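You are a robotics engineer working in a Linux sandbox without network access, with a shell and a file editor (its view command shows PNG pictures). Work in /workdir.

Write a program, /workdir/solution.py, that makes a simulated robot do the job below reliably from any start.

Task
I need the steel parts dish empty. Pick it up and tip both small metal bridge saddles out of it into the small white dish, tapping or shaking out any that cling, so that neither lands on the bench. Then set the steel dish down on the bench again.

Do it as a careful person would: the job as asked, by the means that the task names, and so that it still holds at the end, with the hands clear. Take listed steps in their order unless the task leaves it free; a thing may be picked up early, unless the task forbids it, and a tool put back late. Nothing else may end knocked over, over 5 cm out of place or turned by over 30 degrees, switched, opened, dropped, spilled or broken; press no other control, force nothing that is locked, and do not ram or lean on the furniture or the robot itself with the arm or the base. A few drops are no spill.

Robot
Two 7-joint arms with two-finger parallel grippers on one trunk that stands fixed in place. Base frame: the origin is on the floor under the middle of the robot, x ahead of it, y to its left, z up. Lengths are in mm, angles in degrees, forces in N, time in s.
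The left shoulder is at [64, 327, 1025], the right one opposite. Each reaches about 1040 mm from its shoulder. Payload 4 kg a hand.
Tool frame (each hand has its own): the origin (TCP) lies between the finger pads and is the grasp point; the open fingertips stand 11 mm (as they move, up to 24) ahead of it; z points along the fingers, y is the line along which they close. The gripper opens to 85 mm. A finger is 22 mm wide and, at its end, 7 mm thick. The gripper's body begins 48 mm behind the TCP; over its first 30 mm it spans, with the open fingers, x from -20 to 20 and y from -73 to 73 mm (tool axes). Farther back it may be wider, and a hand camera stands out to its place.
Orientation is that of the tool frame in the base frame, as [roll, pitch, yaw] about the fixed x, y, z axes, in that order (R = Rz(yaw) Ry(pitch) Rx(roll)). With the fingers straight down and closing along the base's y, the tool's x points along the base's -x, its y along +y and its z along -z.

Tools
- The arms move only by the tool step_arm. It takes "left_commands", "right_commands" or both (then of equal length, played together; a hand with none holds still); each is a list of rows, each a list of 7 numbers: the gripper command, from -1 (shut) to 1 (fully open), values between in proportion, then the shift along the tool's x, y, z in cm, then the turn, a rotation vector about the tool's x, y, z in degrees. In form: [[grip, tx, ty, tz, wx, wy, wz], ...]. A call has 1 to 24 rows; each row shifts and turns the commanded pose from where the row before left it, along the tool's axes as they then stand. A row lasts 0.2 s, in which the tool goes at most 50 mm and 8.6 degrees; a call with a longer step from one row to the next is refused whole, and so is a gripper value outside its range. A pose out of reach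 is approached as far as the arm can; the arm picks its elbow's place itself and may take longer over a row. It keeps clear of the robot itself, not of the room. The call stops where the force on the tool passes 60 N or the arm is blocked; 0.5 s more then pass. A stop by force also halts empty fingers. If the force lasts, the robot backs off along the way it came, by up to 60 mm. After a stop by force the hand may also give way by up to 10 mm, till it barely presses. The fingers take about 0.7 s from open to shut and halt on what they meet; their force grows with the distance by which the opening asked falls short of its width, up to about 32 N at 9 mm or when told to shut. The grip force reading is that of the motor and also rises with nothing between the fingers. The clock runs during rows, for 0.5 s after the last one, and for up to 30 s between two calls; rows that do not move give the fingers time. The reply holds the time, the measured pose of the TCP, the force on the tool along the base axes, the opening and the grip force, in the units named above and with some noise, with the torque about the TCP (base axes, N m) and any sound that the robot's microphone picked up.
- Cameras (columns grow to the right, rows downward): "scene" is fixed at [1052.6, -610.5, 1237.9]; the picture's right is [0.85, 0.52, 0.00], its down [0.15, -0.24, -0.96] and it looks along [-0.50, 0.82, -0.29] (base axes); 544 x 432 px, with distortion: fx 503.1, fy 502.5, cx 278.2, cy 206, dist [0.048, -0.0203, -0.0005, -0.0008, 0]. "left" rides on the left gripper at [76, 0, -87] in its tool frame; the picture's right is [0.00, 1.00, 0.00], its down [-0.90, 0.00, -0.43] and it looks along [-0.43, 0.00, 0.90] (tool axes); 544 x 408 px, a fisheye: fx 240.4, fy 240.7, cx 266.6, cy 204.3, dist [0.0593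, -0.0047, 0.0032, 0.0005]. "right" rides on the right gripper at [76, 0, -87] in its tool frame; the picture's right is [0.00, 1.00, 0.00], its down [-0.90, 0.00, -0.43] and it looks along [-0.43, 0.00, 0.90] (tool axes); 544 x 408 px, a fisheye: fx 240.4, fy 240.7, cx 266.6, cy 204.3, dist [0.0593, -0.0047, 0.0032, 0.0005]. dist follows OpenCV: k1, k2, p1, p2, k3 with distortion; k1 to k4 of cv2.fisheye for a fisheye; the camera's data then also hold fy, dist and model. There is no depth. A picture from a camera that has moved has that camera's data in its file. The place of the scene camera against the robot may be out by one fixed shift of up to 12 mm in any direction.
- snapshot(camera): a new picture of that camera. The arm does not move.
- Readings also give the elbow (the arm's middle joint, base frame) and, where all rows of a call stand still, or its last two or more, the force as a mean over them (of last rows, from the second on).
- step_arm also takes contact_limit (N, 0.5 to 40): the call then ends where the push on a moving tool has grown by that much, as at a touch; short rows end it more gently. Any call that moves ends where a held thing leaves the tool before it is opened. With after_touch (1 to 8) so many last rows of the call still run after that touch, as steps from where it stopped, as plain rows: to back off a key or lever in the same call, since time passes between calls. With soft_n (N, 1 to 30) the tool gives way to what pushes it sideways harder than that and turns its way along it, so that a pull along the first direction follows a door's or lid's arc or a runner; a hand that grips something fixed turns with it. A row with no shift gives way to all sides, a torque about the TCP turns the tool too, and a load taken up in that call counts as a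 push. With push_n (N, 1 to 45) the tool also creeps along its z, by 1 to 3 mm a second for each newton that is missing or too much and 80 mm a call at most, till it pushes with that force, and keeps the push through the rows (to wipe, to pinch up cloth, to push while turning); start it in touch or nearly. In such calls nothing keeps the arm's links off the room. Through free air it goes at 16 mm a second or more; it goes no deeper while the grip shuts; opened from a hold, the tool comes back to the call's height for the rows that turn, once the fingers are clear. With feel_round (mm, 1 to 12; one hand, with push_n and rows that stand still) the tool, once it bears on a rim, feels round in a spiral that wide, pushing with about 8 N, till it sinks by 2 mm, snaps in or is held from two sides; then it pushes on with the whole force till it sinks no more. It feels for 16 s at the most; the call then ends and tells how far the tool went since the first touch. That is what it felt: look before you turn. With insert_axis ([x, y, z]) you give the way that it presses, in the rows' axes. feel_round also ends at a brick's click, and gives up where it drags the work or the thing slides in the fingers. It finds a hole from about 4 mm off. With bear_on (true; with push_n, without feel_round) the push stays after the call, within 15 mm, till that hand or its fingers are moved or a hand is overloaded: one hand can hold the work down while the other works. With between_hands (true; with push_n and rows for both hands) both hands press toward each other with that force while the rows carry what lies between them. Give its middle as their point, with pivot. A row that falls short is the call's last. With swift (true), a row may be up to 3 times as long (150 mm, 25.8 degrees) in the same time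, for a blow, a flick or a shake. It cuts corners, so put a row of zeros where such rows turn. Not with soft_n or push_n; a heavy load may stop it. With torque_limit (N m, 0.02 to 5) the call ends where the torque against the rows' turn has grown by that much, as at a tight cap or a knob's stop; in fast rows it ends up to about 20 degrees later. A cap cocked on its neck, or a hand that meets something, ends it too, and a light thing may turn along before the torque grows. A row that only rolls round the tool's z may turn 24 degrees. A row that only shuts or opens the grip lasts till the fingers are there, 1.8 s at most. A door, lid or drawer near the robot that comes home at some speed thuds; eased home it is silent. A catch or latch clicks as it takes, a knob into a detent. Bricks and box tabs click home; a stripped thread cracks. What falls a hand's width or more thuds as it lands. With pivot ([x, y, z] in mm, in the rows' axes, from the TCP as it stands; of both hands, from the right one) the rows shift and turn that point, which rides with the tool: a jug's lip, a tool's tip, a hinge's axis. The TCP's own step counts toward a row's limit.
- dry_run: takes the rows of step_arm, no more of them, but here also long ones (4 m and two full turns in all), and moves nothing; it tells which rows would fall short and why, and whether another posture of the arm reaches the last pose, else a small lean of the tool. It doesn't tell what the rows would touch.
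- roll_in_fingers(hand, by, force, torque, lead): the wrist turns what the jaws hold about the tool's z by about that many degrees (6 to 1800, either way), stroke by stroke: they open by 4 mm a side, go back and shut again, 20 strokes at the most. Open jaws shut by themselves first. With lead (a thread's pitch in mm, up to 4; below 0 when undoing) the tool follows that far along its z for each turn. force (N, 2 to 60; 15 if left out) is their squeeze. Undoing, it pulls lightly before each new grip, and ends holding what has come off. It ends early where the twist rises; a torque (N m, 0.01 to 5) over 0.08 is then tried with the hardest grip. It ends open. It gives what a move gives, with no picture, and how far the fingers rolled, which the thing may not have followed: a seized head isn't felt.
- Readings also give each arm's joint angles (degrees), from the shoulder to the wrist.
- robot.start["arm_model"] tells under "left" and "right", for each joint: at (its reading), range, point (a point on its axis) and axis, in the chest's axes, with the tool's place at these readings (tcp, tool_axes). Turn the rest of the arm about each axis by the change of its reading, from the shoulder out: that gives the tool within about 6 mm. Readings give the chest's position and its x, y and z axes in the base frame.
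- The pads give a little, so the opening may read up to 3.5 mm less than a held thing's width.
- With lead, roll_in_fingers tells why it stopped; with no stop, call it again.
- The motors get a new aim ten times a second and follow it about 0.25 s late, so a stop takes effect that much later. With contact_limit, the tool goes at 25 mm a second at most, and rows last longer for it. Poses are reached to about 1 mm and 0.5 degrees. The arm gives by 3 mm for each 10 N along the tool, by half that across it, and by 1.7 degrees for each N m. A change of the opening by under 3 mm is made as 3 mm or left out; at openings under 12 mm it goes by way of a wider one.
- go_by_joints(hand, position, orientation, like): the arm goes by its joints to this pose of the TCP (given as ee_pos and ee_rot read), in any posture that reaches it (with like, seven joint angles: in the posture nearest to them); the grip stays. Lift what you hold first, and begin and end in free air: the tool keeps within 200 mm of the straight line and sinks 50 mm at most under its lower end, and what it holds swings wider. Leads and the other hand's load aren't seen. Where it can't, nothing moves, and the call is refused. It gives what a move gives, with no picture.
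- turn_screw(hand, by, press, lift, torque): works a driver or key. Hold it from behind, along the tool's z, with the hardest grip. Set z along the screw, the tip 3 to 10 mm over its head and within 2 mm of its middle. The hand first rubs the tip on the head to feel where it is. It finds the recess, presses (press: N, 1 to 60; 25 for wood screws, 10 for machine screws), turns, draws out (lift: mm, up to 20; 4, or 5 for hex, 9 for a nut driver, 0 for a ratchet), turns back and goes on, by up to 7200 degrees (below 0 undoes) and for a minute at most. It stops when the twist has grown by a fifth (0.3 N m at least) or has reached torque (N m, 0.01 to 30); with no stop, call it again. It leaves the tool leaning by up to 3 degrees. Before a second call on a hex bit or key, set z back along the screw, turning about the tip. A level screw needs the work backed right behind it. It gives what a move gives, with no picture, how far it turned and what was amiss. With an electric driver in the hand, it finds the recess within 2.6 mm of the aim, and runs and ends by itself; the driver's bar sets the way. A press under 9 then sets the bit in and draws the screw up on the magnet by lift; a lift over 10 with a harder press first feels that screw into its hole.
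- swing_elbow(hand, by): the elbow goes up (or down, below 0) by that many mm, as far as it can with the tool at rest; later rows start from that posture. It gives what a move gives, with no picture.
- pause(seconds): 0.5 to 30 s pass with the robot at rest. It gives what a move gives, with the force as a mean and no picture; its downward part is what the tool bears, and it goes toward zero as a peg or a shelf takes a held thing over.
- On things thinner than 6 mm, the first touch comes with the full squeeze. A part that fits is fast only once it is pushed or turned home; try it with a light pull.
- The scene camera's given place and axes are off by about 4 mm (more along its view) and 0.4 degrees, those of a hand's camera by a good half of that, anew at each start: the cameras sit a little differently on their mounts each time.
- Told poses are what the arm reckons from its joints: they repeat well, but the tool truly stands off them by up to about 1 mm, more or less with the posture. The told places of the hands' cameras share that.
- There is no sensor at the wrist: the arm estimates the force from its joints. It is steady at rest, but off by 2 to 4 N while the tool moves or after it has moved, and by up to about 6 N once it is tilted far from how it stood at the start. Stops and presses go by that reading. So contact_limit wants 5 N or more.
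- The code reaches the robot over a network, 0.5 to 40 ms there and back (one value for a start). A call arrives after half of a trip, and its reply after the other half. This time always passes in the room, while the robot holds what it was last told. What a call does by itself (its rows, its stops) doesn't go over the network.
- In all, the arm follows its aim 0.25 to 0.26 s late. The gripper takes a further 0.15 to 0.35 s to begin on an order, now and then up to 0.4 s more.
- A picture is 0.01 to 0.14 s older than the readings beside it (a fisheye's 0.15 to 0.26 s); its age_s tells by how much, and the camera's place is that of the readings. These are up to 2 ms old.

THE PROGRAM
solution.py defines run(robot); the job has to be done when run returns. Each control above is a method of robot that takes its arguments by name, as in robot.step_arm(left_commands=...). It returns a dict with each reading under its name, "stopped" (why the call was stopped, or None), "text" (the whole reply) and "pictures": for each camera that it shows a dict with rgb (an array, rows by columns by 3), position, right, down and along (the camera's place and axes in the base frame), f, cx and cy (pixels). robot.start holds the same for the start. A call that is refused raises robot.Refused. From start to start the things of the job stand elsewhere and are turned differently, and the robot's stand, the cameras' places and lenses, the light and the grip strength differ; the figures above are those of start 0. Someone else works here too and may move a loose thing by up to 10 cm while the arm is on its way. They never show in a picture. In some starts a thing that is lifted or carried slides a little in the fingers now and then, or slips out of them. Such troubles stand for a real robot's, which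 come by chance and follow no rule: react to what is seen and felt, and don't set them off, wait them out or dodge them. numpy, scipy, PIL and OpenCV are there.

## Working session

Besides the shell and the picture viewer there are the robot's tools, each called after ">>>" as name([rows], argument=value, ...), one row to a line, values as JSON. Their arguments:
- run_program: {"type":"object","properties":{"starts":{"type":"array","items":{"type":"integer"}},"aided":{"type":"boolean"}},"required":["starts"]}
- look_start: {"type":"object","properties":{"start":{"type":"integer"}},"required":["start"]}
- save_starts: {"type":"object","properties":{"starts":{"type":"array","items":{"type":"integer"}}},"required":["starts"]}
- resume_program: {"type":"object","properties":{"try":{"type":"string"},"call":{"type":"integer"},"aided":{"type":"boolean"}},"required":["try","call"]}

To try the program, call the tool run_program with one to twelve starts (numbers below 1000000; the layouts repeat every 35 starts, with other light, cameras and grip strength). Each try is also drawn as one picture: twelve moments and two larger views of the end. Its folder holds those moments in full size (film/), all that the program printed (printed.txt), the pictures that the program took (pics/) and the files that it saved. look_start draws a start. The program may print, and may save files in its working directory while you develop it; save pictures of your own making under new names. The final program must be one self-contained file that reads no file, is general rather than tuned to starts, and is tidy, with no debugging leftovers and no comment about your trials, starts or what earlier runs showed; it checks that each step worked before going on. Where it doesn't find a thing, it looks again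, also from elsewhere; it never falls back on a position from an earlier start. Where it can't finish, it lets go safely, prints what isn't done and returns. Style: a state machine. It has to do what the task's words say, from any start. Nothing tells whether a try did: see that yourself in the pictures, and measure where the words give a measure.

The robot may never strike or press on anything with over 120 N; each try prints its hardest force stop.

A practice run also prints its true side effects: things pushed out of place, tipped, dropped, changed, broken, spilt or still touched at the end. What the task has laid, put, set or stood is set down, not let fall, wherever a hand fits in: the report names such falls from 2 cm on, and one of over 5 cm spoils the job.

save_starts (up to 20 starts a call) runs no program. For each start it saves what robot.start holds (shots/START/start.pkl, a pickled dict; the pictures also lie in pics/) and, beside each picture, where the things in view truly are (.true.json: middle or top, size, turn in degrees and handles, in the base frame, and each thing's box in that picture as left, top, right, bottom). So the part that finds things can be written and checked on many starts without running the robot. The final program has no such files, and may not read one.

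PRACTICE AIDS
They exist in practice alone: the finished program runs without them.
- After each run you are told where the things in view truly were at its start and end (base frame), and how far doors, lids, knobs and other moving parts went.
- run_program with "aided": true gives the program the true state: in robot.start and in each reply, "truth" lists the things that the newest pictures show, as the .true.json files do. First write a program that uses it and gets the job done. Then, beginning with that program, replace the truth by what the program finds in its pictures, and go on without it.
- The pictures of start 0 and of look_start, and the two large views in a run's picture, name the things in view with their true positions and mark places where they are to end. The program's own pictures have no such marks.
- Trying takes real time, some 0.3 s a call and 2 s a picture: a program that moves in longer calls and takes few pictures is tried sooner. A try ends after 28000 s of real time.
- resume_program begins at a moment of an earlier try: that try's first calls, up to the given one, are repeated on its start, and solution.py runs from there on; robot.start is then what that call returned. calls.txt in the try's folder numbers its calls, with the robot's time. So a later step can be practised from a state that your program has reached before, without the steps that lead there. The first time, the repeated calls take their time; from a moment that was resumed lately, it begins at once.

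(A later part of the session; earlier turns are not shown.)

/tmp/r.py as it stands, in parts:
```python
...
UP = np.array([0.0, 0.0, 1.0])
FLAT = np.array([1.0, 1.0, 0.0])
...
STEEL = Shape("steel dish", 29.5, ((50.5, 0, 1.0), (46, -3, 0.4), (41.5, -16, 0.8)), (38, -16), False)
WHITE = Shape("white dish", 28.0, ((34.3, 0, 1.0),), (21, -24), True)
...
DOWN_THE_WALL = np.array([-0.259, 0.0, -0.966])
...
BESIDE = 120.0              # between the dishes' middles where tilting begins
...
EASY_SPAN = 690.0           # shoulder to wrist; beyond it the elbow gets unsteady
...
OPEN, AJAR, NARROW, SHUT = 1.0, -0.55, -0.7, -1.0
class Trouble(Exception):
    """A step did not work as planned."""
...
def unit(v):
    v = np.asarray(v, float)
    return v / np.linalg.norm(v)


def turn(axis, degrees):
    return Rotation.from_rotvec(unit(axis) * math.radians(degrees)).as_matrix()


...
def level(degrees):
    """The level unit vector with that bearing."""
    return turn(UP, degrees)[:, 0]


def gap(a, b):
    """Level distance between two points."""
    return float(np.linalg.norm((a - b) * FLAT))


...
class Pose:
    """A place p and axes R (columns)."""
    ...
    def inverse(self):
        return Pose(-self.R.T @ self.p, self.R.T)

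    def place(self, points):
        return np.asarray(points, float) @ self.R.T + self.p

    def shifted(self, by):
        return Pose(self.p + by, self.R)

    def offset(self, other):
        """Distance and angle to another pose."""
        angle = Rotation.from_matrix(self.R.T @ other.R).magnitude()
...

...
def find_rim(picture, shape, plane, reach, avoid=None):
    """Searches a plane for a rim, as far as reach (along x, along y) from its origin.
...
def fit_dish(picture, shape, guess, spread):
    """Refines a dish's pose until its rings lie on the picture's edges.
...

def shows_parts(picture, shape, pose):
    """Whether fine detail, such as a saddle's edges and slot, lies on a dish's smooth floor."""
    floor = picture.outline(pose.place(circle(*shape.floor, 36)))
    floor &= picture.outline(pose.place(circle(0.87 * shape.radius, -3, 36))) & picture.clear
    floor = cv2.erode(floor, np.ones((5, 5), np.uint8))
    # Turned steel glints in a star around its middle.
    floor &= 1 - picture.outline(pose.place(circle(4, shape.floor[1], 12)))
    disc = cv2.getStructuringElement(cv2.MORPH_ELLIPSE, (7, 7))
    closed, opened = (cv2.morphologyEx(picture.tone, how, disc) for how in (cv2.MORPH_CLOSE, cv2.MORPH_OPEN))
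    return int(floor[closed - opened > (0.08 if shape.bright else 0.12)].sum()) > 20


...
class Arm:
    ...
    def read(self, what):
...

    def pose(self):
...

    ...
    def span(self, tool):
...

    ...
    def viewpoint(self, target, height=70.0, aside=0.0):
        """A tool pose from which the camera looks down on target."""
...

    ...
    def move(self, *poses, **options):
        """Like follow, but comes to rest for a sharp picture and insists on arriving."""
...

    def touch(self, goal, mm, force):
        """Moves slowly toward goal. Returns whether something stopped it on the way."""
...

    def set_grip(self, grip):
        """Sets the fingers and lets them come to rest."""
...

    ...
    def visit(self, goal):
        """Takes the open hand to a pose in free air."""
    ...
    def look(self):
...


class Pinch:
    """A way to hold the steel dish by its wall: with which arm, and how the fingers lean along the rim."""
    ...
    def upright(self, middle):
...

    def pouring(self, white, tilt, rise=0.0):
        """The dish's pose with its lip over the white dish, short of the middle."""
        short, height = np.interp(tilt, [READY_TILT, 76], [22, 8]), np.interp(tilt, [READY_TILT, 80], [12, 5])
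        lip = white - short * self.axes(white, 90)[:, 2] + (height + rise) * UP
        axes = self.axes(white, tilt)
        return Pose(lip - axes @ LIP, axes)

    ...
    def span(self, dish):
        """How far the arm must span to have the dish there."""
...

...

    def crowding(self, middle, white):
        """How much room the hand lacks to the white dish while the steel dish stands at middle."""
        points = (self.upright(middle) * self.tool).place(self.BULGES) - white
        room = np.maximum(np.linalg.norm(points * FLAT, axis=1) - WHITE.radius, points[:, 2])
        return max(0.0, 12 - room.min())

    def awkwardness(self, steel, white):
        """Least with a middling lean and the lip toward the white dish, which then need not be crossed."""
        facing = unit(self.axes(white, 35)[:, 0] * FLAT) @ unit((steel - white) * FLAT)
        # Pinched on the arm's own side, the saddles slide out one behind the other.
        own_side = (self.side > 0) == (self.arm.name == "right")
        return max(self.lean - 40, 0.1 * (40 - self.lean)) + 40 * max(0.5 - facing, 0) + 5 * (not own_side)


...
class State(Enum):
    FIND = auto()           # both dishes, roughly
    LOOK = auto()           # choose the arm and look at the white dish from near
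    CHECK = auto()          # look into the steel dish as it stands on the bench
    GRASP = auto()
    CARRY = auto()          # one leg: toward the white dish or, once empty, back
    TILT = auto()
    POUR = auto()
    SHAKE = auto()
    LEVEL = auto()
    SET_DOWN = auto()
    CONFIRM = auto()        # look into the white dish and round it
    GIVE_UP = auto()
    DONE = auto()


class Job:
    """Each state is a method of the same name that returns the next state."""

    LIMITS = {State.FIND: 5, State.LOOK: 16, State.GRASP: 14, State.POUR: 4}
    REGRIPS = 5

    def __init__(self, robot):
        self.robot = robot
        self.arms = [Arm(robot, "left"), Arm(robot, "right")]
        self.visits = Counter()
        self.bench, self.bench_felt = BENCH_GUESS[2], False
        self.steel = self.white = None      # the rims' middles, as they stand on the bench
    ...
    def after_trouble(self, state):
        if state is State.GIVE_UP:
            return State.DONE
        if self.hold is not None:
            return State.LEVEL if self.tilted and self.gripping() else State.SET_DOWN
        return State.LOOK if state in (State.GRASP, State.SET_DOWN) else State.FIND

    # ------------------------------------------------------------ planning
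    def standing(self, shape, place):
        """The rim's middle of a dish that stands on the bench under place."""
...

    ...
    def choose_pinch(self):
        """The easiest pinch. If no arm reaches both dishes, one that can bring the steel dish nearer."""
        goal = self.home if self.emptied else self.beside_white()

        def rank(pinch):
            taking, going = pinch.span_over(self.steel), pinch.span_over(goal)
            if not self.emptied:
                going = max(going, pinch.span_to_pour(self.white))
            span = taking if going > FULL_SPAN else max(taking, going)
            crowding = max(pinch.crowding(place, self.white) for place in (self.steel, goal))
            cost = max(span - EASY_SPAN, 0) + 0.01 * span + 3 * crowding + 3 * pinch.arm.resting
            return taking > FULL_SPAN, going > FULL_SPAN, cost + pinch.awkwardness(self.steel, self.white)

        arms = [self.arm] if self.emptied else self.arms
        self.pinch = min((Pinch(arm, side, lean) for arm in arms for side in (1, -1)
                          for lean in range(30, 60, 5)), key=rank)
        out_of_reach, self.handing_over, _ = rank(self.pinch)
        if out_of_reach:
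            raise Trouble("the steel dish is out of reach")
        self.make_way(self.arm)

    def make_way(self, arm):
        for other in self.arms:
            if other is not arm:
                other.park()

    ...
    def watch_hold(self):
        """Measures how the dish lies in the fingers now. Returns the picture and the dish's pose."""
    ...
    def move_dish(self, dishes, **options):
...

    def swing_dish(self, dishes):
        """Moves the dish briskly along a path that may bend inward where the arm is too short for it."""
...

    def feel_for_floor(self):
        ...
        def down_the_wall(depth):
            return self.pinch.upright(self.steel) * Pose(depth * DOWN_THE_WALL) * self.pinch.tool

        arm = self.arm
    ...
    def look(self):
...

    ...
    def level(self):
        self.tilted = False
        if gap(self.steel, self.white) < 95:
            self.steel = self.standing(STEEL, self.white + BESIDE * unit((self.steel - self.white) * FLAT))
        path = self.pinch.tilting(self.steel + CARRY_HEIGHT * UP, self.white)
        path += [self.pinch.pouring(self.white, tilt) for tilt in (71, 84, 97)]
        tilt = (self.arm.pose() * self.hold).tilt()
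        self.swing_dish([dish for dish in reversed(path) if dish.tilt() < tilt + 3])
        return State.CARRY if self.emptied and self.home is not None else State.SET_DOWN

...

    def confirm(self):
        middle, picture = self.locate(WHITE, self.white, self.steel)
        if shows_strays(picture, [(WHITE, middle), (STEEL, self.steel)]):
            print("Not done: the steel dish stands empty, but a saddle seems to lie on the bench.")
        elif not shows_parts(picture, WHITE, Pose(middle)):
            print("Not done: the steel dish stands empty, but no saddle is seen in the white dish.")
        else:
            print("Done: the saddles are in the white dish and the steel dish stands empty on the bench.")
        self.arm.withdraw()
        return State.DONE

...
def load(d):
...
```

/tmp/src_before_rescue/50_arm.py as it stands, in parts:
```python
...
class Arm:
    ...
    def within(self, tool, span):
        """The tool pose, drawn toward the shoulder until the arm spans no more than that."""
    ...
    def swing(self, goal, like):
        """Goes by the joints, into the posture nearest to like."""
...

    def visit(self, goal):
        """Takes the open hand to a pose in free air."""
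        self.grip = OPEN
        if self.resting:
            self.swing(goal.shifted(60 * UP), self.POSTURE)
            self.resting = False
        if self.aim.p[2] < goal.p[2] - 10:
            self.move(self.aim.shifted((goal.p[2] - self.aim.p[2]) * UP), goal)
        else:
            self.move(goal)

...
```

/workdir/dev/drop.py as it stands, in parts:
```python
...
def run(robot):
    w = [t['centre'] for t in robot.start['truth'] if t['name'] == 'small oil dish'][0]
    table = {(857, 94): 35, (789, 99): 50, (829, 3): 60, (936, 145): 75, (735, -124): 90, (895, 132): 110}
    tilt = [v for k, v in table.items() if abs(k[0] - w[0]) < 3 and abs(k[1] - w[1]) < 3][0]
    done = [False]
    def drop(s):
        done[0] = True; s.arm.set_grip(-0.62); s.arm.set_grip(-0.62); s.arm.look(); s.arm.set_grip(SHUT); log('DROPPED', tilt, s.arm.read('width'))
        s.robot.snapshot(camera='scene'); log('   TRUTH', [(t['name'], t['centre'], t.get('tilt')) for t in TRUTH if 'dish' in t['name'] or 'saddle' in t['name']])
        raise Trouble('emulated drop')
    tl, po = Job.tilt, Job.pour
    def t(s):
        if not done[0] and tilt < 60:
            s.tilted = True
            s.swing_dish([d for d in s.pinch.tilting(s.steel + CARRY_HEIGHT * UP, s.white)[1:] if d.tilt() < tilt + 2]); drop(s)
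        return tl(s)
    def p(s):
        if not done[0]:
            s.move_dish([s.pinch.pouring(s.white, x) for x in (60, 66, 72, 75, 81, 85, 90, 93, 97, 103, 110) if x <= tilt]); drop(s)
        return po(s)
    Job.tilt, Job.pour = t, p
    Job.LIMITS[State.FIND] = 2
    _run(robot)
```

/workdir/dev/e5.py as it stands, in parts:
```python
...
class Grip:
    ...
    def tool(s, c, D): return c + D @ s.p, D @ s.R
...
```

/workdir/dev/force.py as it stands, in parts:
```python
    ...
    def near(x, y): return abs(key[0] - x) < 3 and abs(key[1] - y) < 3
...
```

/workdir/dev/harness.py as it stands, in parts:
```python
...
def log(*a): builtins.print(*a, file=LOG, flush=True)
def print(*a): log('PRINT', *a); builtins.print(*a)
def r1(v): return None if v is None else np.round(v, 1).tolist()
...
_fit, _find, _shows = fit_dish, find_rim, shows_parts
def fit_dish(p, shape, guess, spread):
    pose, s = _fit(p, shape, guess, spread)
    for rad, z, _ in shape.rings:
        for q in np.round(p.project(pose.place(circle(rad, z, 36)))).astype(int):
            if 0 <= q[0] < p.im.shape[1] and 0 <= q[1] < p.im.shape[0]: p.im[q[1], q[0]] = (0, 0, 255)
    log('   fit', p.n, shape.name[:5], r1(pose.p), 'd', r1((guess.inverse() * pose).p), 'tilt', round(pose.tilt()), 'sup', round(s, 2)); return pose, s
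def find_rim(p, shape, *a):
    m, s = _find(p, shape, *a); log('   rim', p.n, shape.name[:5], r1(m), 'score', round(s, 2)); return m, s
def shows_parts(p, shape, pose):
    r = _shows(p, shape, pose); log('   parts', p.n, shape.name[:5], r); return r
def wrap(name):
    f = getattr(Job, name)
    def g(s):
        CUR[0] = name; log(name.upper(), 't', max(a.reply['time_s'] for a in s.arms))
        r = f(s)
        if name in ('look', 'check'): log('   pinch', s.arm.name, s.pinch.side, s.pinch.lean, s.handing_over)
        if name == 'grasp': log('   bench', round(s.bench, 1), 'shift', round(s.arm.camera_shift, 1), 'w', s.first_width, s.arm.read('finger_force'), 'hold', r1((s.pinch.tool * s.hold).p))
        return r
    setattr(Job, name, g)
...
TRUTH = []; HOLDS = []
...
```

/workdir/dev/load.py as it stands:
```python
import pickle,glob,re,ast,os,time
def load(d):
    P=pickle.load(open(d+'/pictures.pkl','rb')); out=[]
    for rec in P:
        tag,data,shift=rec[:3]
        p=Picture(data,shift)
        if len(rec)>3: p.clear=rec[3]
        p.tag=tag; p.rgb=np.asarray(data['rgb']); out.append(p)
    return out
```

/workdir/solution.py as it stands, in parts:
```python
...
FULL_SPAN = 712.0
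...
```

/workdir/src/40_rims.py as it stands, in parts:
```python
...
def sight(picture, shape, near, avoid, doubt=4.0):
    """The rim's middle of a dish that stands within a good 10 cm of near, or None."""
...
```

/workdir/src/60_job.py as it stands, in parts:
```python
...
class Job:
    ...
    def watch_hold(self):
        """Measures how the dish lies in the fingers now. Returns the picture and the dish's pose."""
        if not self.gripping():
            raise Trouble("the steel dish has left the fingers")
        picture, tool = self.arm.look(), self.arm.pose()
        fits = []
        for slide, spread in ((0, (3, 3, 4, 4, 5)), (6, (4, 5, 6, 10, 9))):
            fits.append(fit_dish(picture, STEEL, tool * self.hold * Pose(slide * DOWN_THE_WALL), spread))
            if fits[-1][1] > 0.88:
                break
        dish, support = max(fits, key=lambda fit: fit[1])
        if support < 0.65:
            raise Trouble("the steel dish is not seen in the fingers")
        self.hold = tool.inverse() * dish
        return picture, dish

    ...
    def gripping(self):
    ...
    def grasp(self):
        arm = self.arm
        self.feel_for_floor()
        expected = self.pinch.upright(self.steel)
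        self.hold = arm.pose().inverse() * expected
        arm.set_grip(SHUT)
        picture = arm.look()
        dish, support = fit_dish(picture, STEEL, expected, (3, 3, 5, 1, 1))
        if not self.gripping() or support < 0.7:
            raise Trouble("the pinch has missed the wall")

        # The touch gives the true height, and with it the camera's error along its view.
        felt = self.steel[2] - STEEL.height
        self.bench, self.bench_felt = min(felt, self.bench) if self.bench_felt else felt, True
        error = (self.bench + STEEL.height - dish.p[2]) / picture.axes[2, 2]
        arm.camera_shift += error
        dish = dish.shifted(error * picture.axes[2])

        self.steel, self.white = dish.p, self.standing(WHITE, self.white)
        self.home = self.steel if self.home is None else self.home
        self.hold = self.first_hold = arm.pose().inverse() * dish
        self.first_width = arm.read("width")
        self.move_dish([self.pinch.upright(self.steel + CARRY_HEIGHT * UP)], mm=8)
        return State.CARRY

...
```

View /tmp/m1.png

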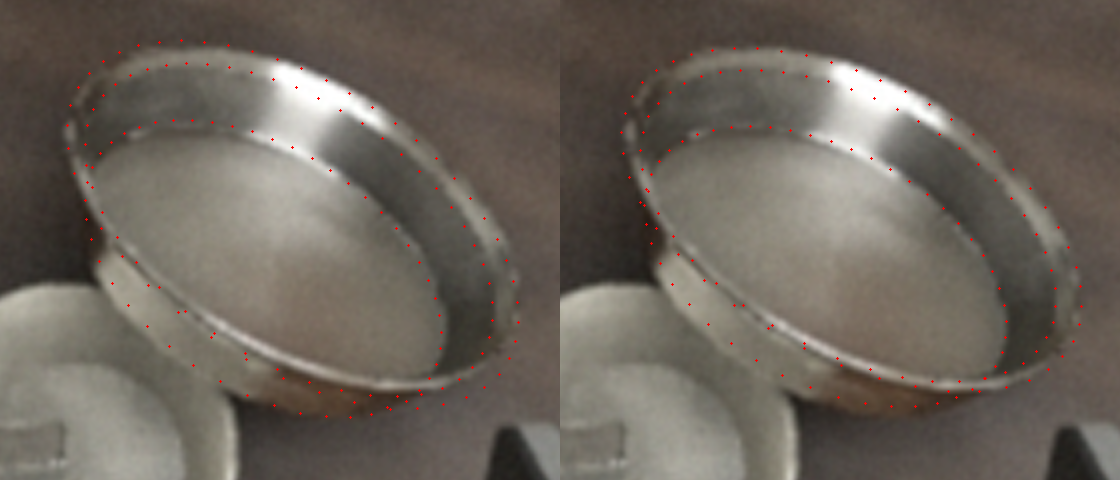

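```bash
cd /workdir; python3 - <<'E'
p='src/40_rims.py'; s=open(p).read()
s=s.replace('''def shows_parts(''','''def sight_fallen(picture, white):
    """The pose of the steel dish where it leans or lies on the white dish, or None."""
    leanings = [(0, 25, 8), (30, 20, 15)] + [(away, 5 + tilt / 5, tilt) for away in (45, 65, 85)
                                             for tilt in (12, 22, 32, 42)]
    rims = []
    for side in range(0, 360, 20):
        for away, rise, tilt in leanings:
            plane = Pose(white + away * level(side) + rise * UP, turn(level(side + 90), tilt))
            middle, score = find_rim(picture, STEEL, plane, (25, 25))
            rims.append((score, Pose(middle, plane.R)))
    rims.sort(key=lambda rim: -rim[0])
    fits = [fit_dish(picture, STEEL, guess, (3, 3, 5, 5, 5)) for _, guess in rims[:8]]
    poses = [pose for pose, support in fits if support > 0.75]
    return max(poses, key=lambda pose: find_rim(picture, STEEL, pose, (0, 0))[1], default=None)


def shows_parts(''',1)
open(p,'w').write(s)

p='src/50_arm.py'; s=open(p).read()
old=s[s.index("    def crowding("):s.index("    def awkwardness")]
new='''    def crowding(self, dish, white):
        """How much room the hand lacks, to the white dish and to the bench, with the steel dish there."""
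        points = (dish * self.tool).place(self.BULGES) - white
        room = np.maximum(np.linalg.norm(points * FLAT, axis=1) - WHITE.radius, points[:, 2])
        return max(0.0, 12 - room.min(), 8 - WHITE.height - points[:, 2].min())

'''
s=s.replace(old,new)
open(p,'w').write(s)

p='src/60_job.py'; s=open(p).read()
s=s.replace("pinch.crowding(place, self.white)","pinch.crowding(pinch.upright(place), self.white)")
s=s.replace('''    CONFIRM = auto()''','''    RESCUE = auto()         # lift the steel dish off the white one after a fall
    CONFIRM = auto()''')
s=s.replace("State.GRASP: 14, State.POUR: 4}","State.GRASP: 14, State.POUR: 4, State.RESCUE: 6}")
s=s.replace('''        return State.LOOK if state in (State.GRASP, State.SET_DOWN) else State.FIND
''','''        if state in (State.LOOK, State.CHECK) and self.visits[State.TILT]:
            return State.RESCUE
        return State.LOOK if state in (State.GRASP, State.SET_DOWN) else State.FIND
''')
s=s.replace('''    def make_way(self, arm):''','''    def choose_fallen_pinch(self, fallen):
        """Takes the pinch that needs the least turning. Returns the dish's pose with x toward that pinch."""
        def cost(option):
            pinch, dish = option
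            lack = pinch.crowding(dish, self.white) + max(pinch.span(dish) - EASY_SPAN, 0)
            return 5 * lack + dish.offset(pinch.upright(dish.p))[1] + 0.5 * abs(pinch.lean - 40)

        dishes = [fallen * Pose(np.zeros(3), turn(UP, angle)) for angle in range(0, 360, 10)]
        self.pinch, dish = min(((pinch, dish) for pinch in pinches([self.arm]) for dish in dishes), key=cost)
        return dish

    def clear_of_white(self):
        """Moves the place meant for the steel dish away from the white dish, if that has come too near."""
        if gap(self.steel, self.white) < 95:
            self.steel = self.standing(STEEL, self.white + BESIDE * unit((self.steel - self.white) * FLAT))

    def make_way(self, arm):''')
s=s.replace('''        arms = [self.arm] if self.emptied else self.arms
        self.pinch = min((Pinch(arm, side, lean) for arm in arms for side in (1, -1)
                          for lean in range(30, 60, 5)), key=rank)
''','''        self.pinch = min(pinches([self.arm] if self.emptied else self.arms), key=rank)
''')
s=s.replace('''        if gap(self.steel, self.white) < 95:
            self.steel = self.standing(STEEL, self.white + BESIDE * unit((self.steel - self.white) * FLAT))
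        path =''','''        self.clear_of_white()
        path =''')
s=s.replace('''    def confirm(self):''','''    def rescue(self):
        arm = self.arm
        arm.visit(arm.viewpoint(self.white, height=90, aside=(0, 12, -12)[self.visits[State.RESCUE] % 3]))
        fallen = sight_fallen(arm.look(), self.white)
        if fallen is None or fallen.tilt() < 6 and fallen.p[2] < self.white[2] + 10:
            raise Trouble("the steel dish is not seen on the white dish")
        dish = self.choose_fallen_pinch(fallen)
        arm.grip = AJAR
        arm.move(self.pinch.astride(dish, -75), self.pinch.astride(dish, -45))
        dish, support = fit_dish(arm.look(), STEEL, dish, (3, 3, 4, 4, 4))
        if support < 0.7:
            raise Trouble("the fallen steel dish is not seen under the hand")

        # It lies loose and would tip under a touch, so the fingers stop short of its floor.
        arm.move(self.pinch.astride(dish, -25), mm=10)
        arm.touch(self.pinch.astride(dish, -3), mm=3, force=5)
        self.hold = arm.pose().inverse() * dish
        arm.set_grip(SHUT)
        self.move_dish([dish.shifted(20 * UP)], mm=8)
        self.watch_hold()
        self.clear_of_white()
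        over = (self.white[2] + STEEL.height + 15) * UP
        self.swing_dish([self.pinch.upright(place * FLAT + over) for place in (dish.p, self.steel)])
        return State.SET_DOWN

    def confirm(self):''')
s=s.replace('''            return self.pinch.upright(self.steel) * Pose(depth * DOWN_THE_WALL) * self.pinch.tool
''','''            return self.pinch.astride(self.pinch.upright(self.steel), depth)
''')
open(p,'w').write(s)
p='src/50_arm.py'; s=open(p).read()
s=s.replace('''    def pouring(self''','''    def astride(self, dish, depth):
        """The tool's pose with the fingers astride the dish's wall, that much deeper than for the pinch."""
        return dish * Pose(depth * DOWN_THE_WALL) * self.tool

    def pouring(self''')
s+='''

def pinches(arms):
    return [Pinch(arm, side, lean) for arm in arms for side in (1, -1) for lean in range(30, 60, 5)]
'''
open(p,'w').write(s)
E
cat > /tmp/t.py <<'E'
for st,ns,w,c in ((96,(9,10,12,13),(936,145,878),(955,102,873)),(99,(9,10),(735,-124,878),(762,-139,878)),(99,(9,),(710,-110,878),(762,-139,878)),(100,(12,14,15),(895,132,878),(885,139,889))):
    P=load(f'runs/013_start{st}')
    for n in ns:
        t=time.time(); p=sight_fallen(P[n],np.array(w,float))
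        print(st,n,round(time.time()-t,1),p and (np.round(p.place([0,0,-14.5])-c).astype(int).tolist(),round(p.tilt()),round(find_rim(P[n],STEEL,p,(0,0))[1],2)))
import types
for side in (1,-1):
  for lean in range(30,60,5):
    pi=Pinch(None,side,lean); print(lean, round((pi.tool.place(pi.BULGES)[:,2].min()+29.5),1),end='; ')
E
cat src/*.py dev/load.py /tmp/t.py > /tmp/r.py; python3 /tmp/r.py
```

```text
96 9 3.4 ([4, 2, -3], 17, 0.42)
96 10 3.3 ([5, 1, -2], 20, 0.4)
96 12 3.1 ([3, 0, -5], 20, 0.42)
96 13 3.2 ([5, 2, -3], 18, 0.42)
99 9 3.3 ([2, 0, -2], 32, 0.46)
99 10 3.3 ([2, 1, -2], 31, 0.39)
99 9 3.4 ([3, 0, -4], 32, 0.48)
100 12 3.3 ([3, 1, -3], 8, 0.59)
100 14 3.3 ([4, 1, -2], 8, 0.67)
100 15 3.3 ([4, 2, -3], 8, 0.59)
30 5.2; 35 5.2; 40 5.2; 45 5.2; 50 5.2; 55 5.2; 30 5.2; 35 5.2; 40 5.2; 45 5.2; 50 5.2; 55 5.2; 
```

```bash
cd /workdir; python3 - <<'E'
p='src/50_arm.py'; s=open(p).read()
s=s.replace("8 - WHITE.height - points","5 - WHITE.height - points")
open(p,'w').write(s)
E
cat > /tmp/t.py <<'E'
for d in sorted(glob.glob('runs/01[01]_*')):
    P=load(d); p=P[-1]; L=open(d+'/log.txt').read()
    w=np.array(ast.literal_eval(re.findall(r'fit \d+ white (\[.*?\])',L)[-1]))
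    q=sight_fallen(p,w)
    print(d[-3:],q and (round(gap(q.p,w)),round(q.p[2]-w[2]),round(q.tilt()),round(find_rim(p,STEEL,q,(0,0))[1],2)),end='; ')
E
cat src/*.py dev/load.py /tmp/t.py > /tmp/r.py; python3 /tmp/r.py
```

```text
t78 None; t80 None; t81 None; t83 None; t85 None; t86 (119, 23, 56, -0.3); t90 None; t91 None; t92 None; t93 None; t94 None; t99 None; 100 None; 101 None; 102 None; 103 (118, 17, 9, 0.55); 104 None; t95 None; t96 None; t97 None; t98 None; t99 (116, 3, 1, 0.72); 
```

```bash
cd /workdir; python3 - <<'E'
p='src/40_rims.py'; s=open(p).read()
old=s[s.index("    poses = [pose for pose, support in fits if support > 0.75]"):s.index("def shows_parts")]
new='''    rims = [(find_rim(picture, STEEL, pose, (0, 0))[1], pose) for pose, support in fits
            if support > 0.75 and gap(pose.p, white) < 95]
    return max([(0.3, None), *rims], key=lambda rim: rim[0])[1]


'''
s=s.replace(old,new)
open(p,'w').write(s)
p='src/60_job.py'; s=open(p).read()
s=s.replace('''        fallen = sight_fallen(arm.look(), self.white)
        if fallen is None or fallen.tilt() < 6 and fallen.p[2] < self.white[2] + 10:
''','''        picture = arm.look()
        white = sight(picture, WHITE, self.white, None, doubt=1.0)
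        self.white = self.white if white is None else self.standing(WHITE, white)
        fallen = sight_fallen(picture, self.white)
        if fallen is None:
''')
open(p,'w').write(s)
p='dev/harness.py'; s=open(p).read()
s=s.replace("    m, s = _find(p, shape, *a); log(","    m, s = _find(p, shape, *a)\n    if a[1][0] > 100: log(").replace("round(s, 2)); return m, s","round(s, 2))\n    return m, s")
s=s.replace("def wrap(name):",'''_sf = sight_fallen
def sight_fallen(p, w):
    global fit_dish
    keep = fit_dish; fit_dish = _fit; r = _sf(p, w); fit_dish = keep
    log('   FALLEN', p.n, r and (r1(r.place([0, 0, -14.5])), round(r.tilt())), 'true', [(t['centre'], t['tilt']) for t in TRUTH if 'steel parts' in t['name']]); return r
def wrap(name):''').replace("name in ('look', 'check')","name in ('look', 'check', 'rescue')")
open(p,'w').write(s)
p='dev/drop.py'; s=open(p).read()
s=s.replace("(857, 94): 35, (789, 99): 50, (829, 3): 60,","(857, 94): 103, (789, 99): 81, (829, 3): 97,")
open(p,'w').write(s)
E
cat src/*.py dev/harness.py dev/drop.py > solution.py; python3 -c "import ast;ast.parse(open('solution.py').read())"
```

```text
(no output)
```

>>> run_program(starts=[98,102,101,96,99,100], aided=true)

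```text
start 98: the program ran to its end; ended at 109 s after 76 calls; force stops 0; side effects: none; picture: runs/014_start98/film.png
truly, at the start (base frame, mm): steel parts dish middle [850.0, -150.0, 865.0], turned -90.0 degrees; small oil dish middle [857.0, 94.0, 864.0], turned -164.0 degrees; bridge saddle middle [850.0, -165.0, 867.0], turned -90.0 degrees; bridge saddle middle [850.0, -135.0, 867.0], turned -90.0 degrees
truly, at the end (base frame, mm): steel parts dish middle [852.0, -150.0, 865.0], turned -24.0 degrees; small oil dish middle [846.0, 92.0, 864.0], turned -173.0 degrees; bridge saddle middle [838.0, 79.0, 857.0], turned -122.0 degrees
truly, parts that move: felt polishing wheel turns from 0 (shut) to 360 (open) degrees: -0 at the start, -0 to -0 on the way, -0 at the end; low e tuning key turns from 0 (shut) to 360 (open) degrees: 0 at the start, 0 to 0 on the way, 0 at the end; a string tuning key turns from 0 (shut) to 360 (open) degrees: 0 at the start, 0 to 0 on the way, 0 at the end; d string tuning key turns from 0 (shut) to 360 (open) degrees: 0 at the start, 0 to 0 on the way, 0 at the end
Trouble in POUR: emulated drop
Trouble in LOOK: the white dish is not seen standing where it was
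Done: the saddles are in the white dish and the steel dish stands empty on the bench.

start 102: the program ran to its end; ended at 67 s after 44 calls; force stops 0; side effects: parts dish tipped; picture: runs/014_start102/film.png
truly, at the start (base frame, mm): steel parts dish middle [850.0, -100.0, 865.0], turned -90.0 degrees; small oil dish middle [789.0, 99.0, 864.0], turned 6.0 degrees; bridge saddle middle [850.0, -115.0, 867.0], turned -90.0 degrees; bridge saddle middle [850.0, -85.0, 867.0], turned -90.0 degrees
truly, at the end (base frame, mm): steel parts dish middle [816.0, 89.0, 880.0], turned -10.0 degrees; small oil dish middle [764.0, 105.0, 864.0], turned 1.0 degrees; bridge saddle middle [840.0, 87.0, 862.0], turned -91.0 degrees; bridge saddle middle [869.0, 51.0, 853.0], turned -180.0 degrees
truly, parts that move: felt polishing wheel turns from 0 (shut) to 360 (open) degrees: -0 at the start, -0 to -0 on the way, -0 at the end; low e tuning key turns from 0 (shut) to 360 (open) degrees: 0 at the start, 0 to 0 on the way, 0 at the end
Trouble in POUR: emulated drop
Trouble in CHECK: the steel dish is not seen standing where it was
Trouble in RESCUE: the right arm fell short
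Trouble in FIND: the right arm fell short
Not done: emptying the steel dish (the right arm fell short).

start 101: the program ran to its end; ended at 85 s after 56 calls; force stops 0; side effects: none; picture: runs/014_start101/film.png
truly, at the start (base frame, mm): steel parts dish middle [800.0, -150.0, 865.0], turned -90.0 degrees; small oil dish middle [829.0, 3.0, 864.0], turned 96.0 degrees; bridge saddle middle [800.0, -165.0, 867.0], turned -90.0 degrees; bridge saddle middle [800.0, -135.0, 867.0], turned -90.0 degrees
truly, at the end (base frame, mm): steel parts dish middle [797.0, -152.0, 865.0], turned -1.0 degrees; small oil dish middle [862.0, -65.0, 864.0], turned 101.0 degrees; bridge saddle middle [861.0, -65.0, 857.0], turned -2.0 degrees; bridge saddle middle [849.0, -61.0, 859.0], turned -164.0 degrees
truly, parts that move: felt polishing wheel turns from 0 (shut) to 360 (open) degrees: -0 at the start, -0 to -0 on the way, -0 at the end
Trouble in POUR: emulated drop
Trouble in LOOK: the white dish is not seen standing where it was
Done: the saddles are in the white dish and the steel dish stands empty on the bench.

start 96: the program ran to its end; ended at 141 s after 101 calls; force stops 0; side effects: none; picture: runs/014_start96/film.png
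truly, at the start (base frame, mm): steel parts dish middle [900.0, -100.0, 865.0], turned -90.0 degrees; small oil dish middle [936.0, 145.0, 864.0], turned -67.0 degrees; bridge saddle middle [900.0, -115.0, 867.0], turned -90.0 degrees; bridge saddle middle [900.0, -85.0, 867.0], turned -90.0 degrees
truly, at the end (base frame, mm): steel parts dish middle [896.0, -98.0, 865.0], turned 1.0 degrees; small oil dish middle [922.0, 169.0, 864.0], turned -70.0 degrees; bridge saddle middle [910.0, 167.0, 857.0], turned -164.0 degrees; bridge saddle middle [921.0, 181.0, 857.0], turned -109.0 degrees
truly, parts that move: a string tuning key turns from 0 (shut) to 360 (open) degrees: 0 at the start, 0 to 0 on the way, 0 at the end; d string tuning key turns from 0 (shut) to 360 (open) degrees: 0 at the start, 0 to 0 on the way, 0 at the end; felt polishing wheel turns from 0 (shut) to 360 (open) degrees: -0 at the start, -0 to -0 on the way, -0 at the end; low e tuning key turns from 0 (shut) to 360 (open) degrees: 0 at the start, 0 to 0 on the way, 0 at the end
Trouble in POUR: emulated drop
Trouble in CHECK: the steel dish is not seen standing where it was
Trouble in CARRY: stopped in row 5 (left hand): the held thing left the tool; the commanded pose is now the measured one
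Done: the saddles are in the white dish and the steel dish stands empty on the bench.

start 99: the program ran to its end; ended at 85 s after 59 calls; force stops 0; side effects: none; picture: runs/014_start99/film.png
truly, at the start (base frame, mm): steel parts dish middle [850.0, -150.0, 865.0], turned -90.0 degrees; small oil dish middle [735.0, -124.0, 864.0], turned -86.0 degrees; bridge saddle middle [850.0, -165.0, 867.0], turned -90.0 degrees; bridge saddle middle [850.0, -135.0, 867.0], turned -90.0 degrees
truly, at the end (base frame, mm): steel parts dish middle [850.0, -153.0, 865.0], turned -2.0 degrees; small oil dish middle [718.0, -119.0, 864.0], turned -91.0 degrees; bridge saddle middle [726.0, -121.0, 859.0], turned 95.0 degrees; bridge saddle middle [712.0, -133.0, 859.0], turned -84.0 degrees
truly, parts that move: felt polishing wheel turns from 0 (shut) to 360 (open) degrees: -0 at the start, -0 to -0 on the way, -0 at the end
Trouble in POUR: emulated drop
Trouble in CHECK: the steel dish is not seen standing where it was
Done: the saddles are in the white dish and the steel dish stands empty on the bench.

start 100: the program ran to its end; ended at 117 s after 81 calls; force stops 0; side effects: none; picture: runs/014_start100/film.png
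truly, at the start (base frame, mm): steel parts dish middle [850.0, -150.0, 865.0], turned -90.0 degrees; small oil dish middle [895.0, 132.0, 864.0], turned 73.0 degrees; bridge saddle middle [850.0, -165.0, 867.0], turned -90.0 degrees; bridge saddle middle [850.0, -135.0, 867.0], turned -90.0 degrees
truly, at the end (base frame, mm): steel parts dish middle [848.0, -149.0, 865.0], turned -26.0 degrees; small oil dish middle [881.0, 155.0, 864.0], turned 70.0 degrees; bridge saddle middle [871.0, 161.0, 857.0], turned -98.0 degrees; bridge saddle middle [875.0, 147.0, 857.0], turned -97.0 degrees
truly, parts that move: low e tuning key turns from 0 (shut) to 360 (open) degrees: 0 at the start, 0 to 0 on the way, 0 at the end; felt polishing wheel turns from 0 (shut) to 360 (open) degrees: -0 at the start, -0 to -0 on the way, -0 at the end; a string tuning key turns from 0 (shut) to 360 (open) degrees: 0 at the start, 0 to 0 on the way, 0 at the end; d string tuning key turns from 0 (shut) to 360 (open) degrees: 0 at the start, 0 to 0 on the way, 0 at the end
Trouble in POUR: emulated drop
Trouble in LOOK: the white dish is not seen standing where it was
Done: the saddles are in the white dish and the steel dish stands empty on the bench.
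```

```bash
cd /workdir; for s in 102 98 101 96 99 100; do echo "== $s"; sed -n '/^RESCUE/,/^\(SET_DOWN\|GIVE\)/p' runs/014_start$s/log.txt | grep -v ' rim ' | head -16 | sed 's/\.0\b//g; s/F \[.*\] *$//; s/saddles.*//' | tr -s ' ' | tr -d ',' | cut -c1-150 | awk -v s=$s '{ if (s!=102 && $1=="mv") next; printf "%s;", $0}'; echo; done
```

```text
== 102
RESCUE t 45.7; mv r 47.7 True [0.5 0.3] [20 42 -10 77 -22 20 37] ; fit 14 white [762.3 107.8 877.1] d [0.4 -0 0.3] tilt 0 sup 0.93; FALLEN 14 ([814.8 92.3 878.2] 40) true [([816 89 880] 40)]; mv r 53.9 False [24.2 10.1] [18 74 12 2 -29 77 -21] ;PRINT Trouble in RESCUE: the right arm fell short;FIND t 53.9; mv r 55.5 False [206.8 39] [18 73 12 3 -29 77 -21] ;PRINT Trouble in FIND: the right arm fell short;GIVE_UP t 55.5;
== 98
RESCUE t 46.9; FALLEN 13 ([850.1 95.3 885.8] 6) true [([848 93 889] 6)]; fit 14 steel [850.3 96.6 902.4] d [-1.3 2.1 2] tilt 6 sup 1; fit 15 steel [848.9 94.6 919.8] d [1.3 -0.7 -1.5] tilt 5 sup 1; hold [0.1 -0.2 -2.2] 4 w 5.5 slide 1.1; TRUE err [-2.5 3.4 -3.1] tilt 5 [4] ; pinch right 1 40 False;SET_DOWN t 63.5;
== 101
RESCUE t 45.5; FALLEN 12 ([868.5 -66.2 884.4] 8) true [([868 -69 889] 9)]; fit 13 steel [866.5 -63.3 897.7] d [-1.5 -0.9 -0.8] tilt 9 sup 1; fit 14 steel [865.4 -61.5 914.8] d [-2.2 -0.9 -1.5] tilt 8 sup 0.98; hold [-1.2 -1.1 -2.9] 1 w 5.3 slide 0.3; TRUE err [-6.3 1.2 -3.9] tilt 8 [9] ; pinch right 1 40 False;SET_DOWN t 61.1;
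== 96
RESCUE t 46.3; fit 14 white [932.5 163.9 877.2] d [-0.7 -0.4 -0.2] tilt 0 sup 0.9; FALLEN 14 ([960.7 101.1 868.9] 16) true [([956 99 873] 17)]; fit 15 steel [962.9 96.6 880.3] d [0.3 1.8 -2.2] tilt 18 sup 0.89; fit 16 steel [958.7 100.9 898.7] d [-1 -3.4 -2] tilt 19 sup 0.91; hold [-1.9 0.6 -3.3] 6 w 6 slide 1; TRUE err [-5 5.8 -4] tilt 19 [17] ; pinch left 1 55 False;SET_DOWN t 63.2;
== 99
RESCUE t 45.9; fit 14 white [721.4 -118.9 876.6] d [0.4 -0.1 0] tilt 0 sup 0.86; FALLEN 14 ([773.6 -151.3 872.4] 34) true [([770 -153 878] 35)]; fit 15 steel [776.7 -155.2 884.5] d [0.6 -3.2 -1.8] tilt 34 sup 1; fit 16 steel [775.2 -157 903.4] d [2.2 -0.5 -0.2] tilt 33 sup 1; hold [-0 -2.1 -1.4] 1 w 5.3 slide 0.7; TRUE err [-0.6 2.8 -2.7] tilt 33 [34] ; pinch right 1 40 False;SET_DOWN t 63;
== 100
RESCUE t 50.7; FALLEN 15 ([887.6 150.9 883.9] 18) true [([884 147 893] 14)]; fit 16 steel [886.7 152.1 903.4] d [2 4.3 4.5] tilt 13 sup 1; fit 17 steel [887.6 151.6 918.2] d [-1.2 0.2 -3.7] tilt 11 sup 0.98; hold [-1.8 0.8 -3.9] 3 w 2.8 slide 7.4; TRUE err [-2.5 4.1 -0.5] tilt 11 [12] ; pinch left 1 40 False;SET_DOWN t 67.5;
```

View /workdir/runs/014_start102/film.png

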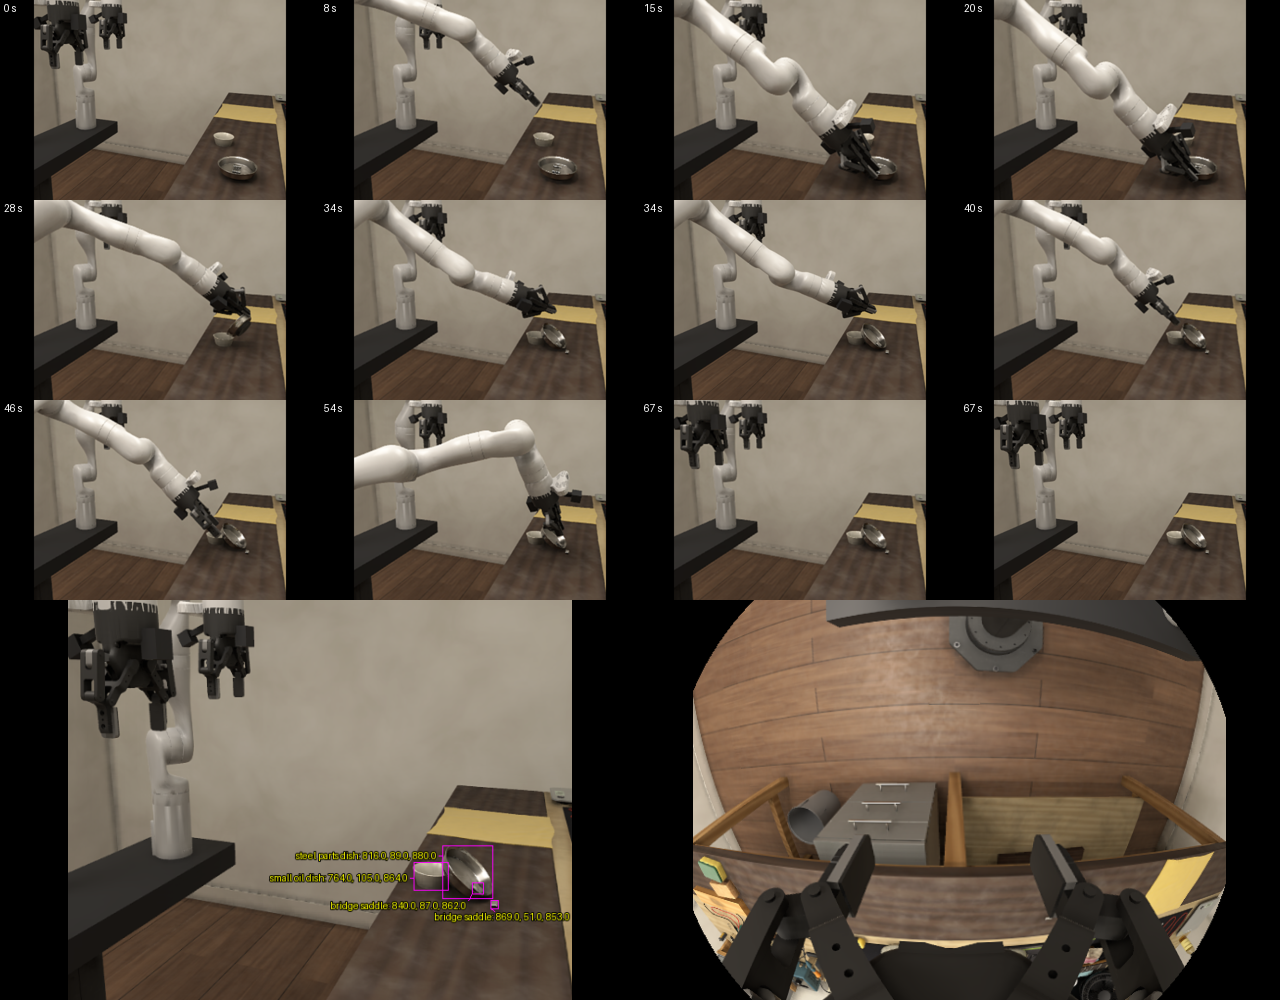

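```bash
cd /workdir; python3 - <<'E'
p='src/60_job.py'; s=open(p).read()
s=s.replace('''            lack = pinch.crowding(dish, self.white) + max(pinch.span(dish) - EASY_SPAN, 0)
''','''            span = max(self.arm.span(pinch.astride(dish, depth)) for depth in (-60, 0))
            lack = pinch.crowding(dish, self.white) + max(span - EASY_SPAN, 0)
''')
s=s.replace('''        arm.move(self.pinch.astride(dish, -75), self.pinch.astride(dish, -45))
''','''        arm.move(*(arm.within(self.pinch.astride(dish, depth), FULL_SPAN) for depth in (-60, -45)))
''')
s=s.replace('''        self.move_dish([dish.shifted(20 * UP)], mm=8)
        self.watch_hold()
        self.clear_of_white()
''','''        if not self.gripping():
            raise Trouble("the pinch has missed the wall")
        self.move_dish([dish.shifted(20 * UP)], mm=8)
        self.clear_of_white()
''')
s=s.replace("if state in (State.LOOK, State.CHECK) and self.visits[State.TILT]:","if state in (State.FIND, State.LOOK, State.CHECK) and self.visits[State.TILT]:")
open(p,'w').write(s)
p='src/50_arm.py'; s=open(p).read()
s=s.replace('''        if self.resting:
            self.swing(goal.shifted(60 * UP), self.POSTURE)
''','''        elbow_locked = abs(self.read("joint angles")[3]) < 8       # rows cannot bend it again
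        if self.resting or elbow_locked:
            self.swing(goal.shifted(60 * UP), self.POSTURE)
''')
open(p,'w').write(s)
E
cat runs/01[0-3]_*/log.txt | grep ' mv ' | sed 's/.*\] \[\([-0-9, ]*\)\] F.*/\1/' | awk -F, '{print $4+0}' | sort -n | head -12 | tr '\n' ' '
python3 - <<'E'
p='/workdir/dev/drop.py'; s=open(p).read()
s=s.replace("table = {","table = {(840, -9): 66, (736, 219): 85, (785, 181): 90, ")
open(p,'w').write(s)
E
cat src/*.py dev/harness.py dev/drop.py > solution.py; python3 -c "import ast;ast.parse(open('solution.py').read())"
```

```text
26 27 27 29 29 30 31 34 34 36 37 37 
```

>>> run_program(starts=[102,95,97,104], aided=true)

```text
start 102: the program ran to its end; ended at 106 s after 77 calls; force stops 0; side effects: none; picture: runs/015_start102/film.png
truly, at the start (base frame, mm): steel parts dish middle [850.0, -100.0, 865.0], turned -90.0 degrees; small oil dish middle [789.0, 99.0, 864.0], turned 6.0 degrees; bridge saddle middle [850.0, -115.0, 867.0], turned -90.0 degrees; bridge saddle middle [850.0, -85.0, 867.0], turned -90.0 degrees
truly, at the end (base frame, mm): steel parts dish middle [849.0, -97.0, 865.0], turned -32.0 degrees; small oil dish middle [773.0, 108.0, 864.0], turned 1.0 degrees; bridge saddle middle [903.0, 67.0, 855.0], turned -108.0 degrees
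truly, parts that move: felt polishing wheel turns from 0 (shut) to 360 (open) degrees: -0 at the start, -0 to -0 on the way, -0 at the end; low e tuning key turns from 0 (shut) to 360 (open) degrees: 0 at the start, 0 to 0 on the way, 0 at the end
Trouble in POUR: emulated drop
Trouble in CHECK: the steel dish is not seen standing where it was
Done: the saddles are in the white dish and the steel dish stands empty on the bench.

start 95: the program ran to its end; ended at 91 s after 63 calls; force stops 0; side effects: none; picture: runs/015_start95/film.png
truly, at the start (base frame, mm): steel parts dish middle [850.0, -150.0, 865.0], turned -90.0 degrees; small oil dish middle [840.0, -9.0, 864.0], turned -75.0 degrees; bridge saddle middle [850.0, -165.0, 867.0], turned -90.0 degrees; bridge saddle middle [850.0, -135.0, 867.0], turned -90.0 degrees
truly, at the end (base frame, mm): steel parts dish middle [851.0, -151.0, 865.0], turned -19.0 degrees; small oil dish middle [827.0, 0.0, 864.0], turned -79.0 degrees; bridge saddle middle [837.0, -8.0, 857.0], turned 155.0 degrees; bridge saddle middle [819.0, 2.0, 857.0], turned -5.0 degrees
truly, parts that move: felt polishing wheel turns from 0 (shut) to 360 (open) degrees: -0 at the start, -0 to -0 on the way, -0 at the end; rotary tool switch slides from 0 (shut) to 8 (open) mm: 0 at the start, 0 to 0 on the way, 0 at the end
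Trouble in POUR: emulated drop
Done: the saddles are in the white dish and the steel dish stands empty on the bench.

start 97: the program ran to its end; ended at 115 s after 81 calls; force stops 0; side effects: none; picture: runs/015_start97/film.png
truly, at the start (base frame, mm): steel parts dish middle [800.0, -100.0, 865.0], turned -90.0 degrees; small oil dish middle [736.0, 219.0, 864.0], turned 140.0 degrees; bridge saddle middle [800.0, -115.0, 867.0], turned -90.0 degrees; bridge saddle middle [800.0, -85.0, 867.0], turned -90.0 degrees
truly, at the end (base frame, mm): steel parts dish middle [798.0, -103.0, 865.0], turned -39.0 degrees; small oil dish middle [723.0, 218.0, 864.0], turned 146.0 degrees; bridge saddle middle [719.0, 219.0, 857.0], turned 137.0 degrees; bridge saddle middle [716.0, 214.0, 863.0], turned -151.0 degrees
truly, parts that move: low e tuning key turns from 0 (shut) to 360 (open) degrees: 0 at the start, 0 to 0 on the way, 0 at the end; felt polishing wheel turns from 0 (shut) to 360 (open) degrees: -0 at the start, -0 to -0 on the way, -0 at the end; a string tuning key turns from 0 (shut) to 360 (open) degrees: 0 at the start, 0 to 0 on the way, 0 at the end; d string tuning key turns from 0 (shut) to 360 (open) degrees: 0 at the start, 0 to 0 on the way, 0 at the end
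Trouble in POUR: emulated drop
Trouble in CHECK: the steel dish is not seen standing where it was
Done: the saddles are in the white dish and the steel dish stands empty on the bench.

start 104: the program ran to its end; ended at 151 s after 85 calls; force stops 0; side effects: oil dish tipped; oil dish was pushed out of place; picture: runs/015_start104/film.png
truly, at the start (base frame, mm): steel parts dish middle [900.0, -50.0, 865.0], turned -90.0 degrees; small oil dish middle [785.0, 181.0, 864.0], turned -20.0 degrees; bridge saddle middle [900.0, -65.0, 867.0], turned -90.0 degrees; bridge saddle middle [900.0, -35.0, 867.0], turned -90.0 degrees
truly, at the end (base frame, mm): steel parts dish middle [836.0, 67.0, 865.0], turned 16.0 degrees; small oil dish middle [778.0, 187.0, 878.0], turned -66.0 degrees; bridge saddle middle [778.0, 184.0, 860.0], turned 110.0 degrees; bridge saddle middle [785.0, 194.0, 863.0], turned -114.0 degrees
truly, parts that move: felt polishing wheel turns from 0 (shut) to 360 (open) degrees: -0 at the start, -0 to -0 on the way, -0 at the end; low e tuning key turns from 0 (shut) to 360 (open) degrees: 0 at the start, 0 to 0 on the way, 0 at the end
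Trouble in POUR: emulated drop
Trouble in LOOK: the white dish is not seen standing where it was
Trouble in LOOK: the white dish is not seen standing where it was
Trouble in RESCUE: the steel dish is not seen on the white dish
Trouble in LOOK: the white dish is not seen standing where it was
Trouble in RESCUE: the steel dish is not seen on the white dish
Not done: emptying the steel dish (the steel dish is not seen on the white dish).
```

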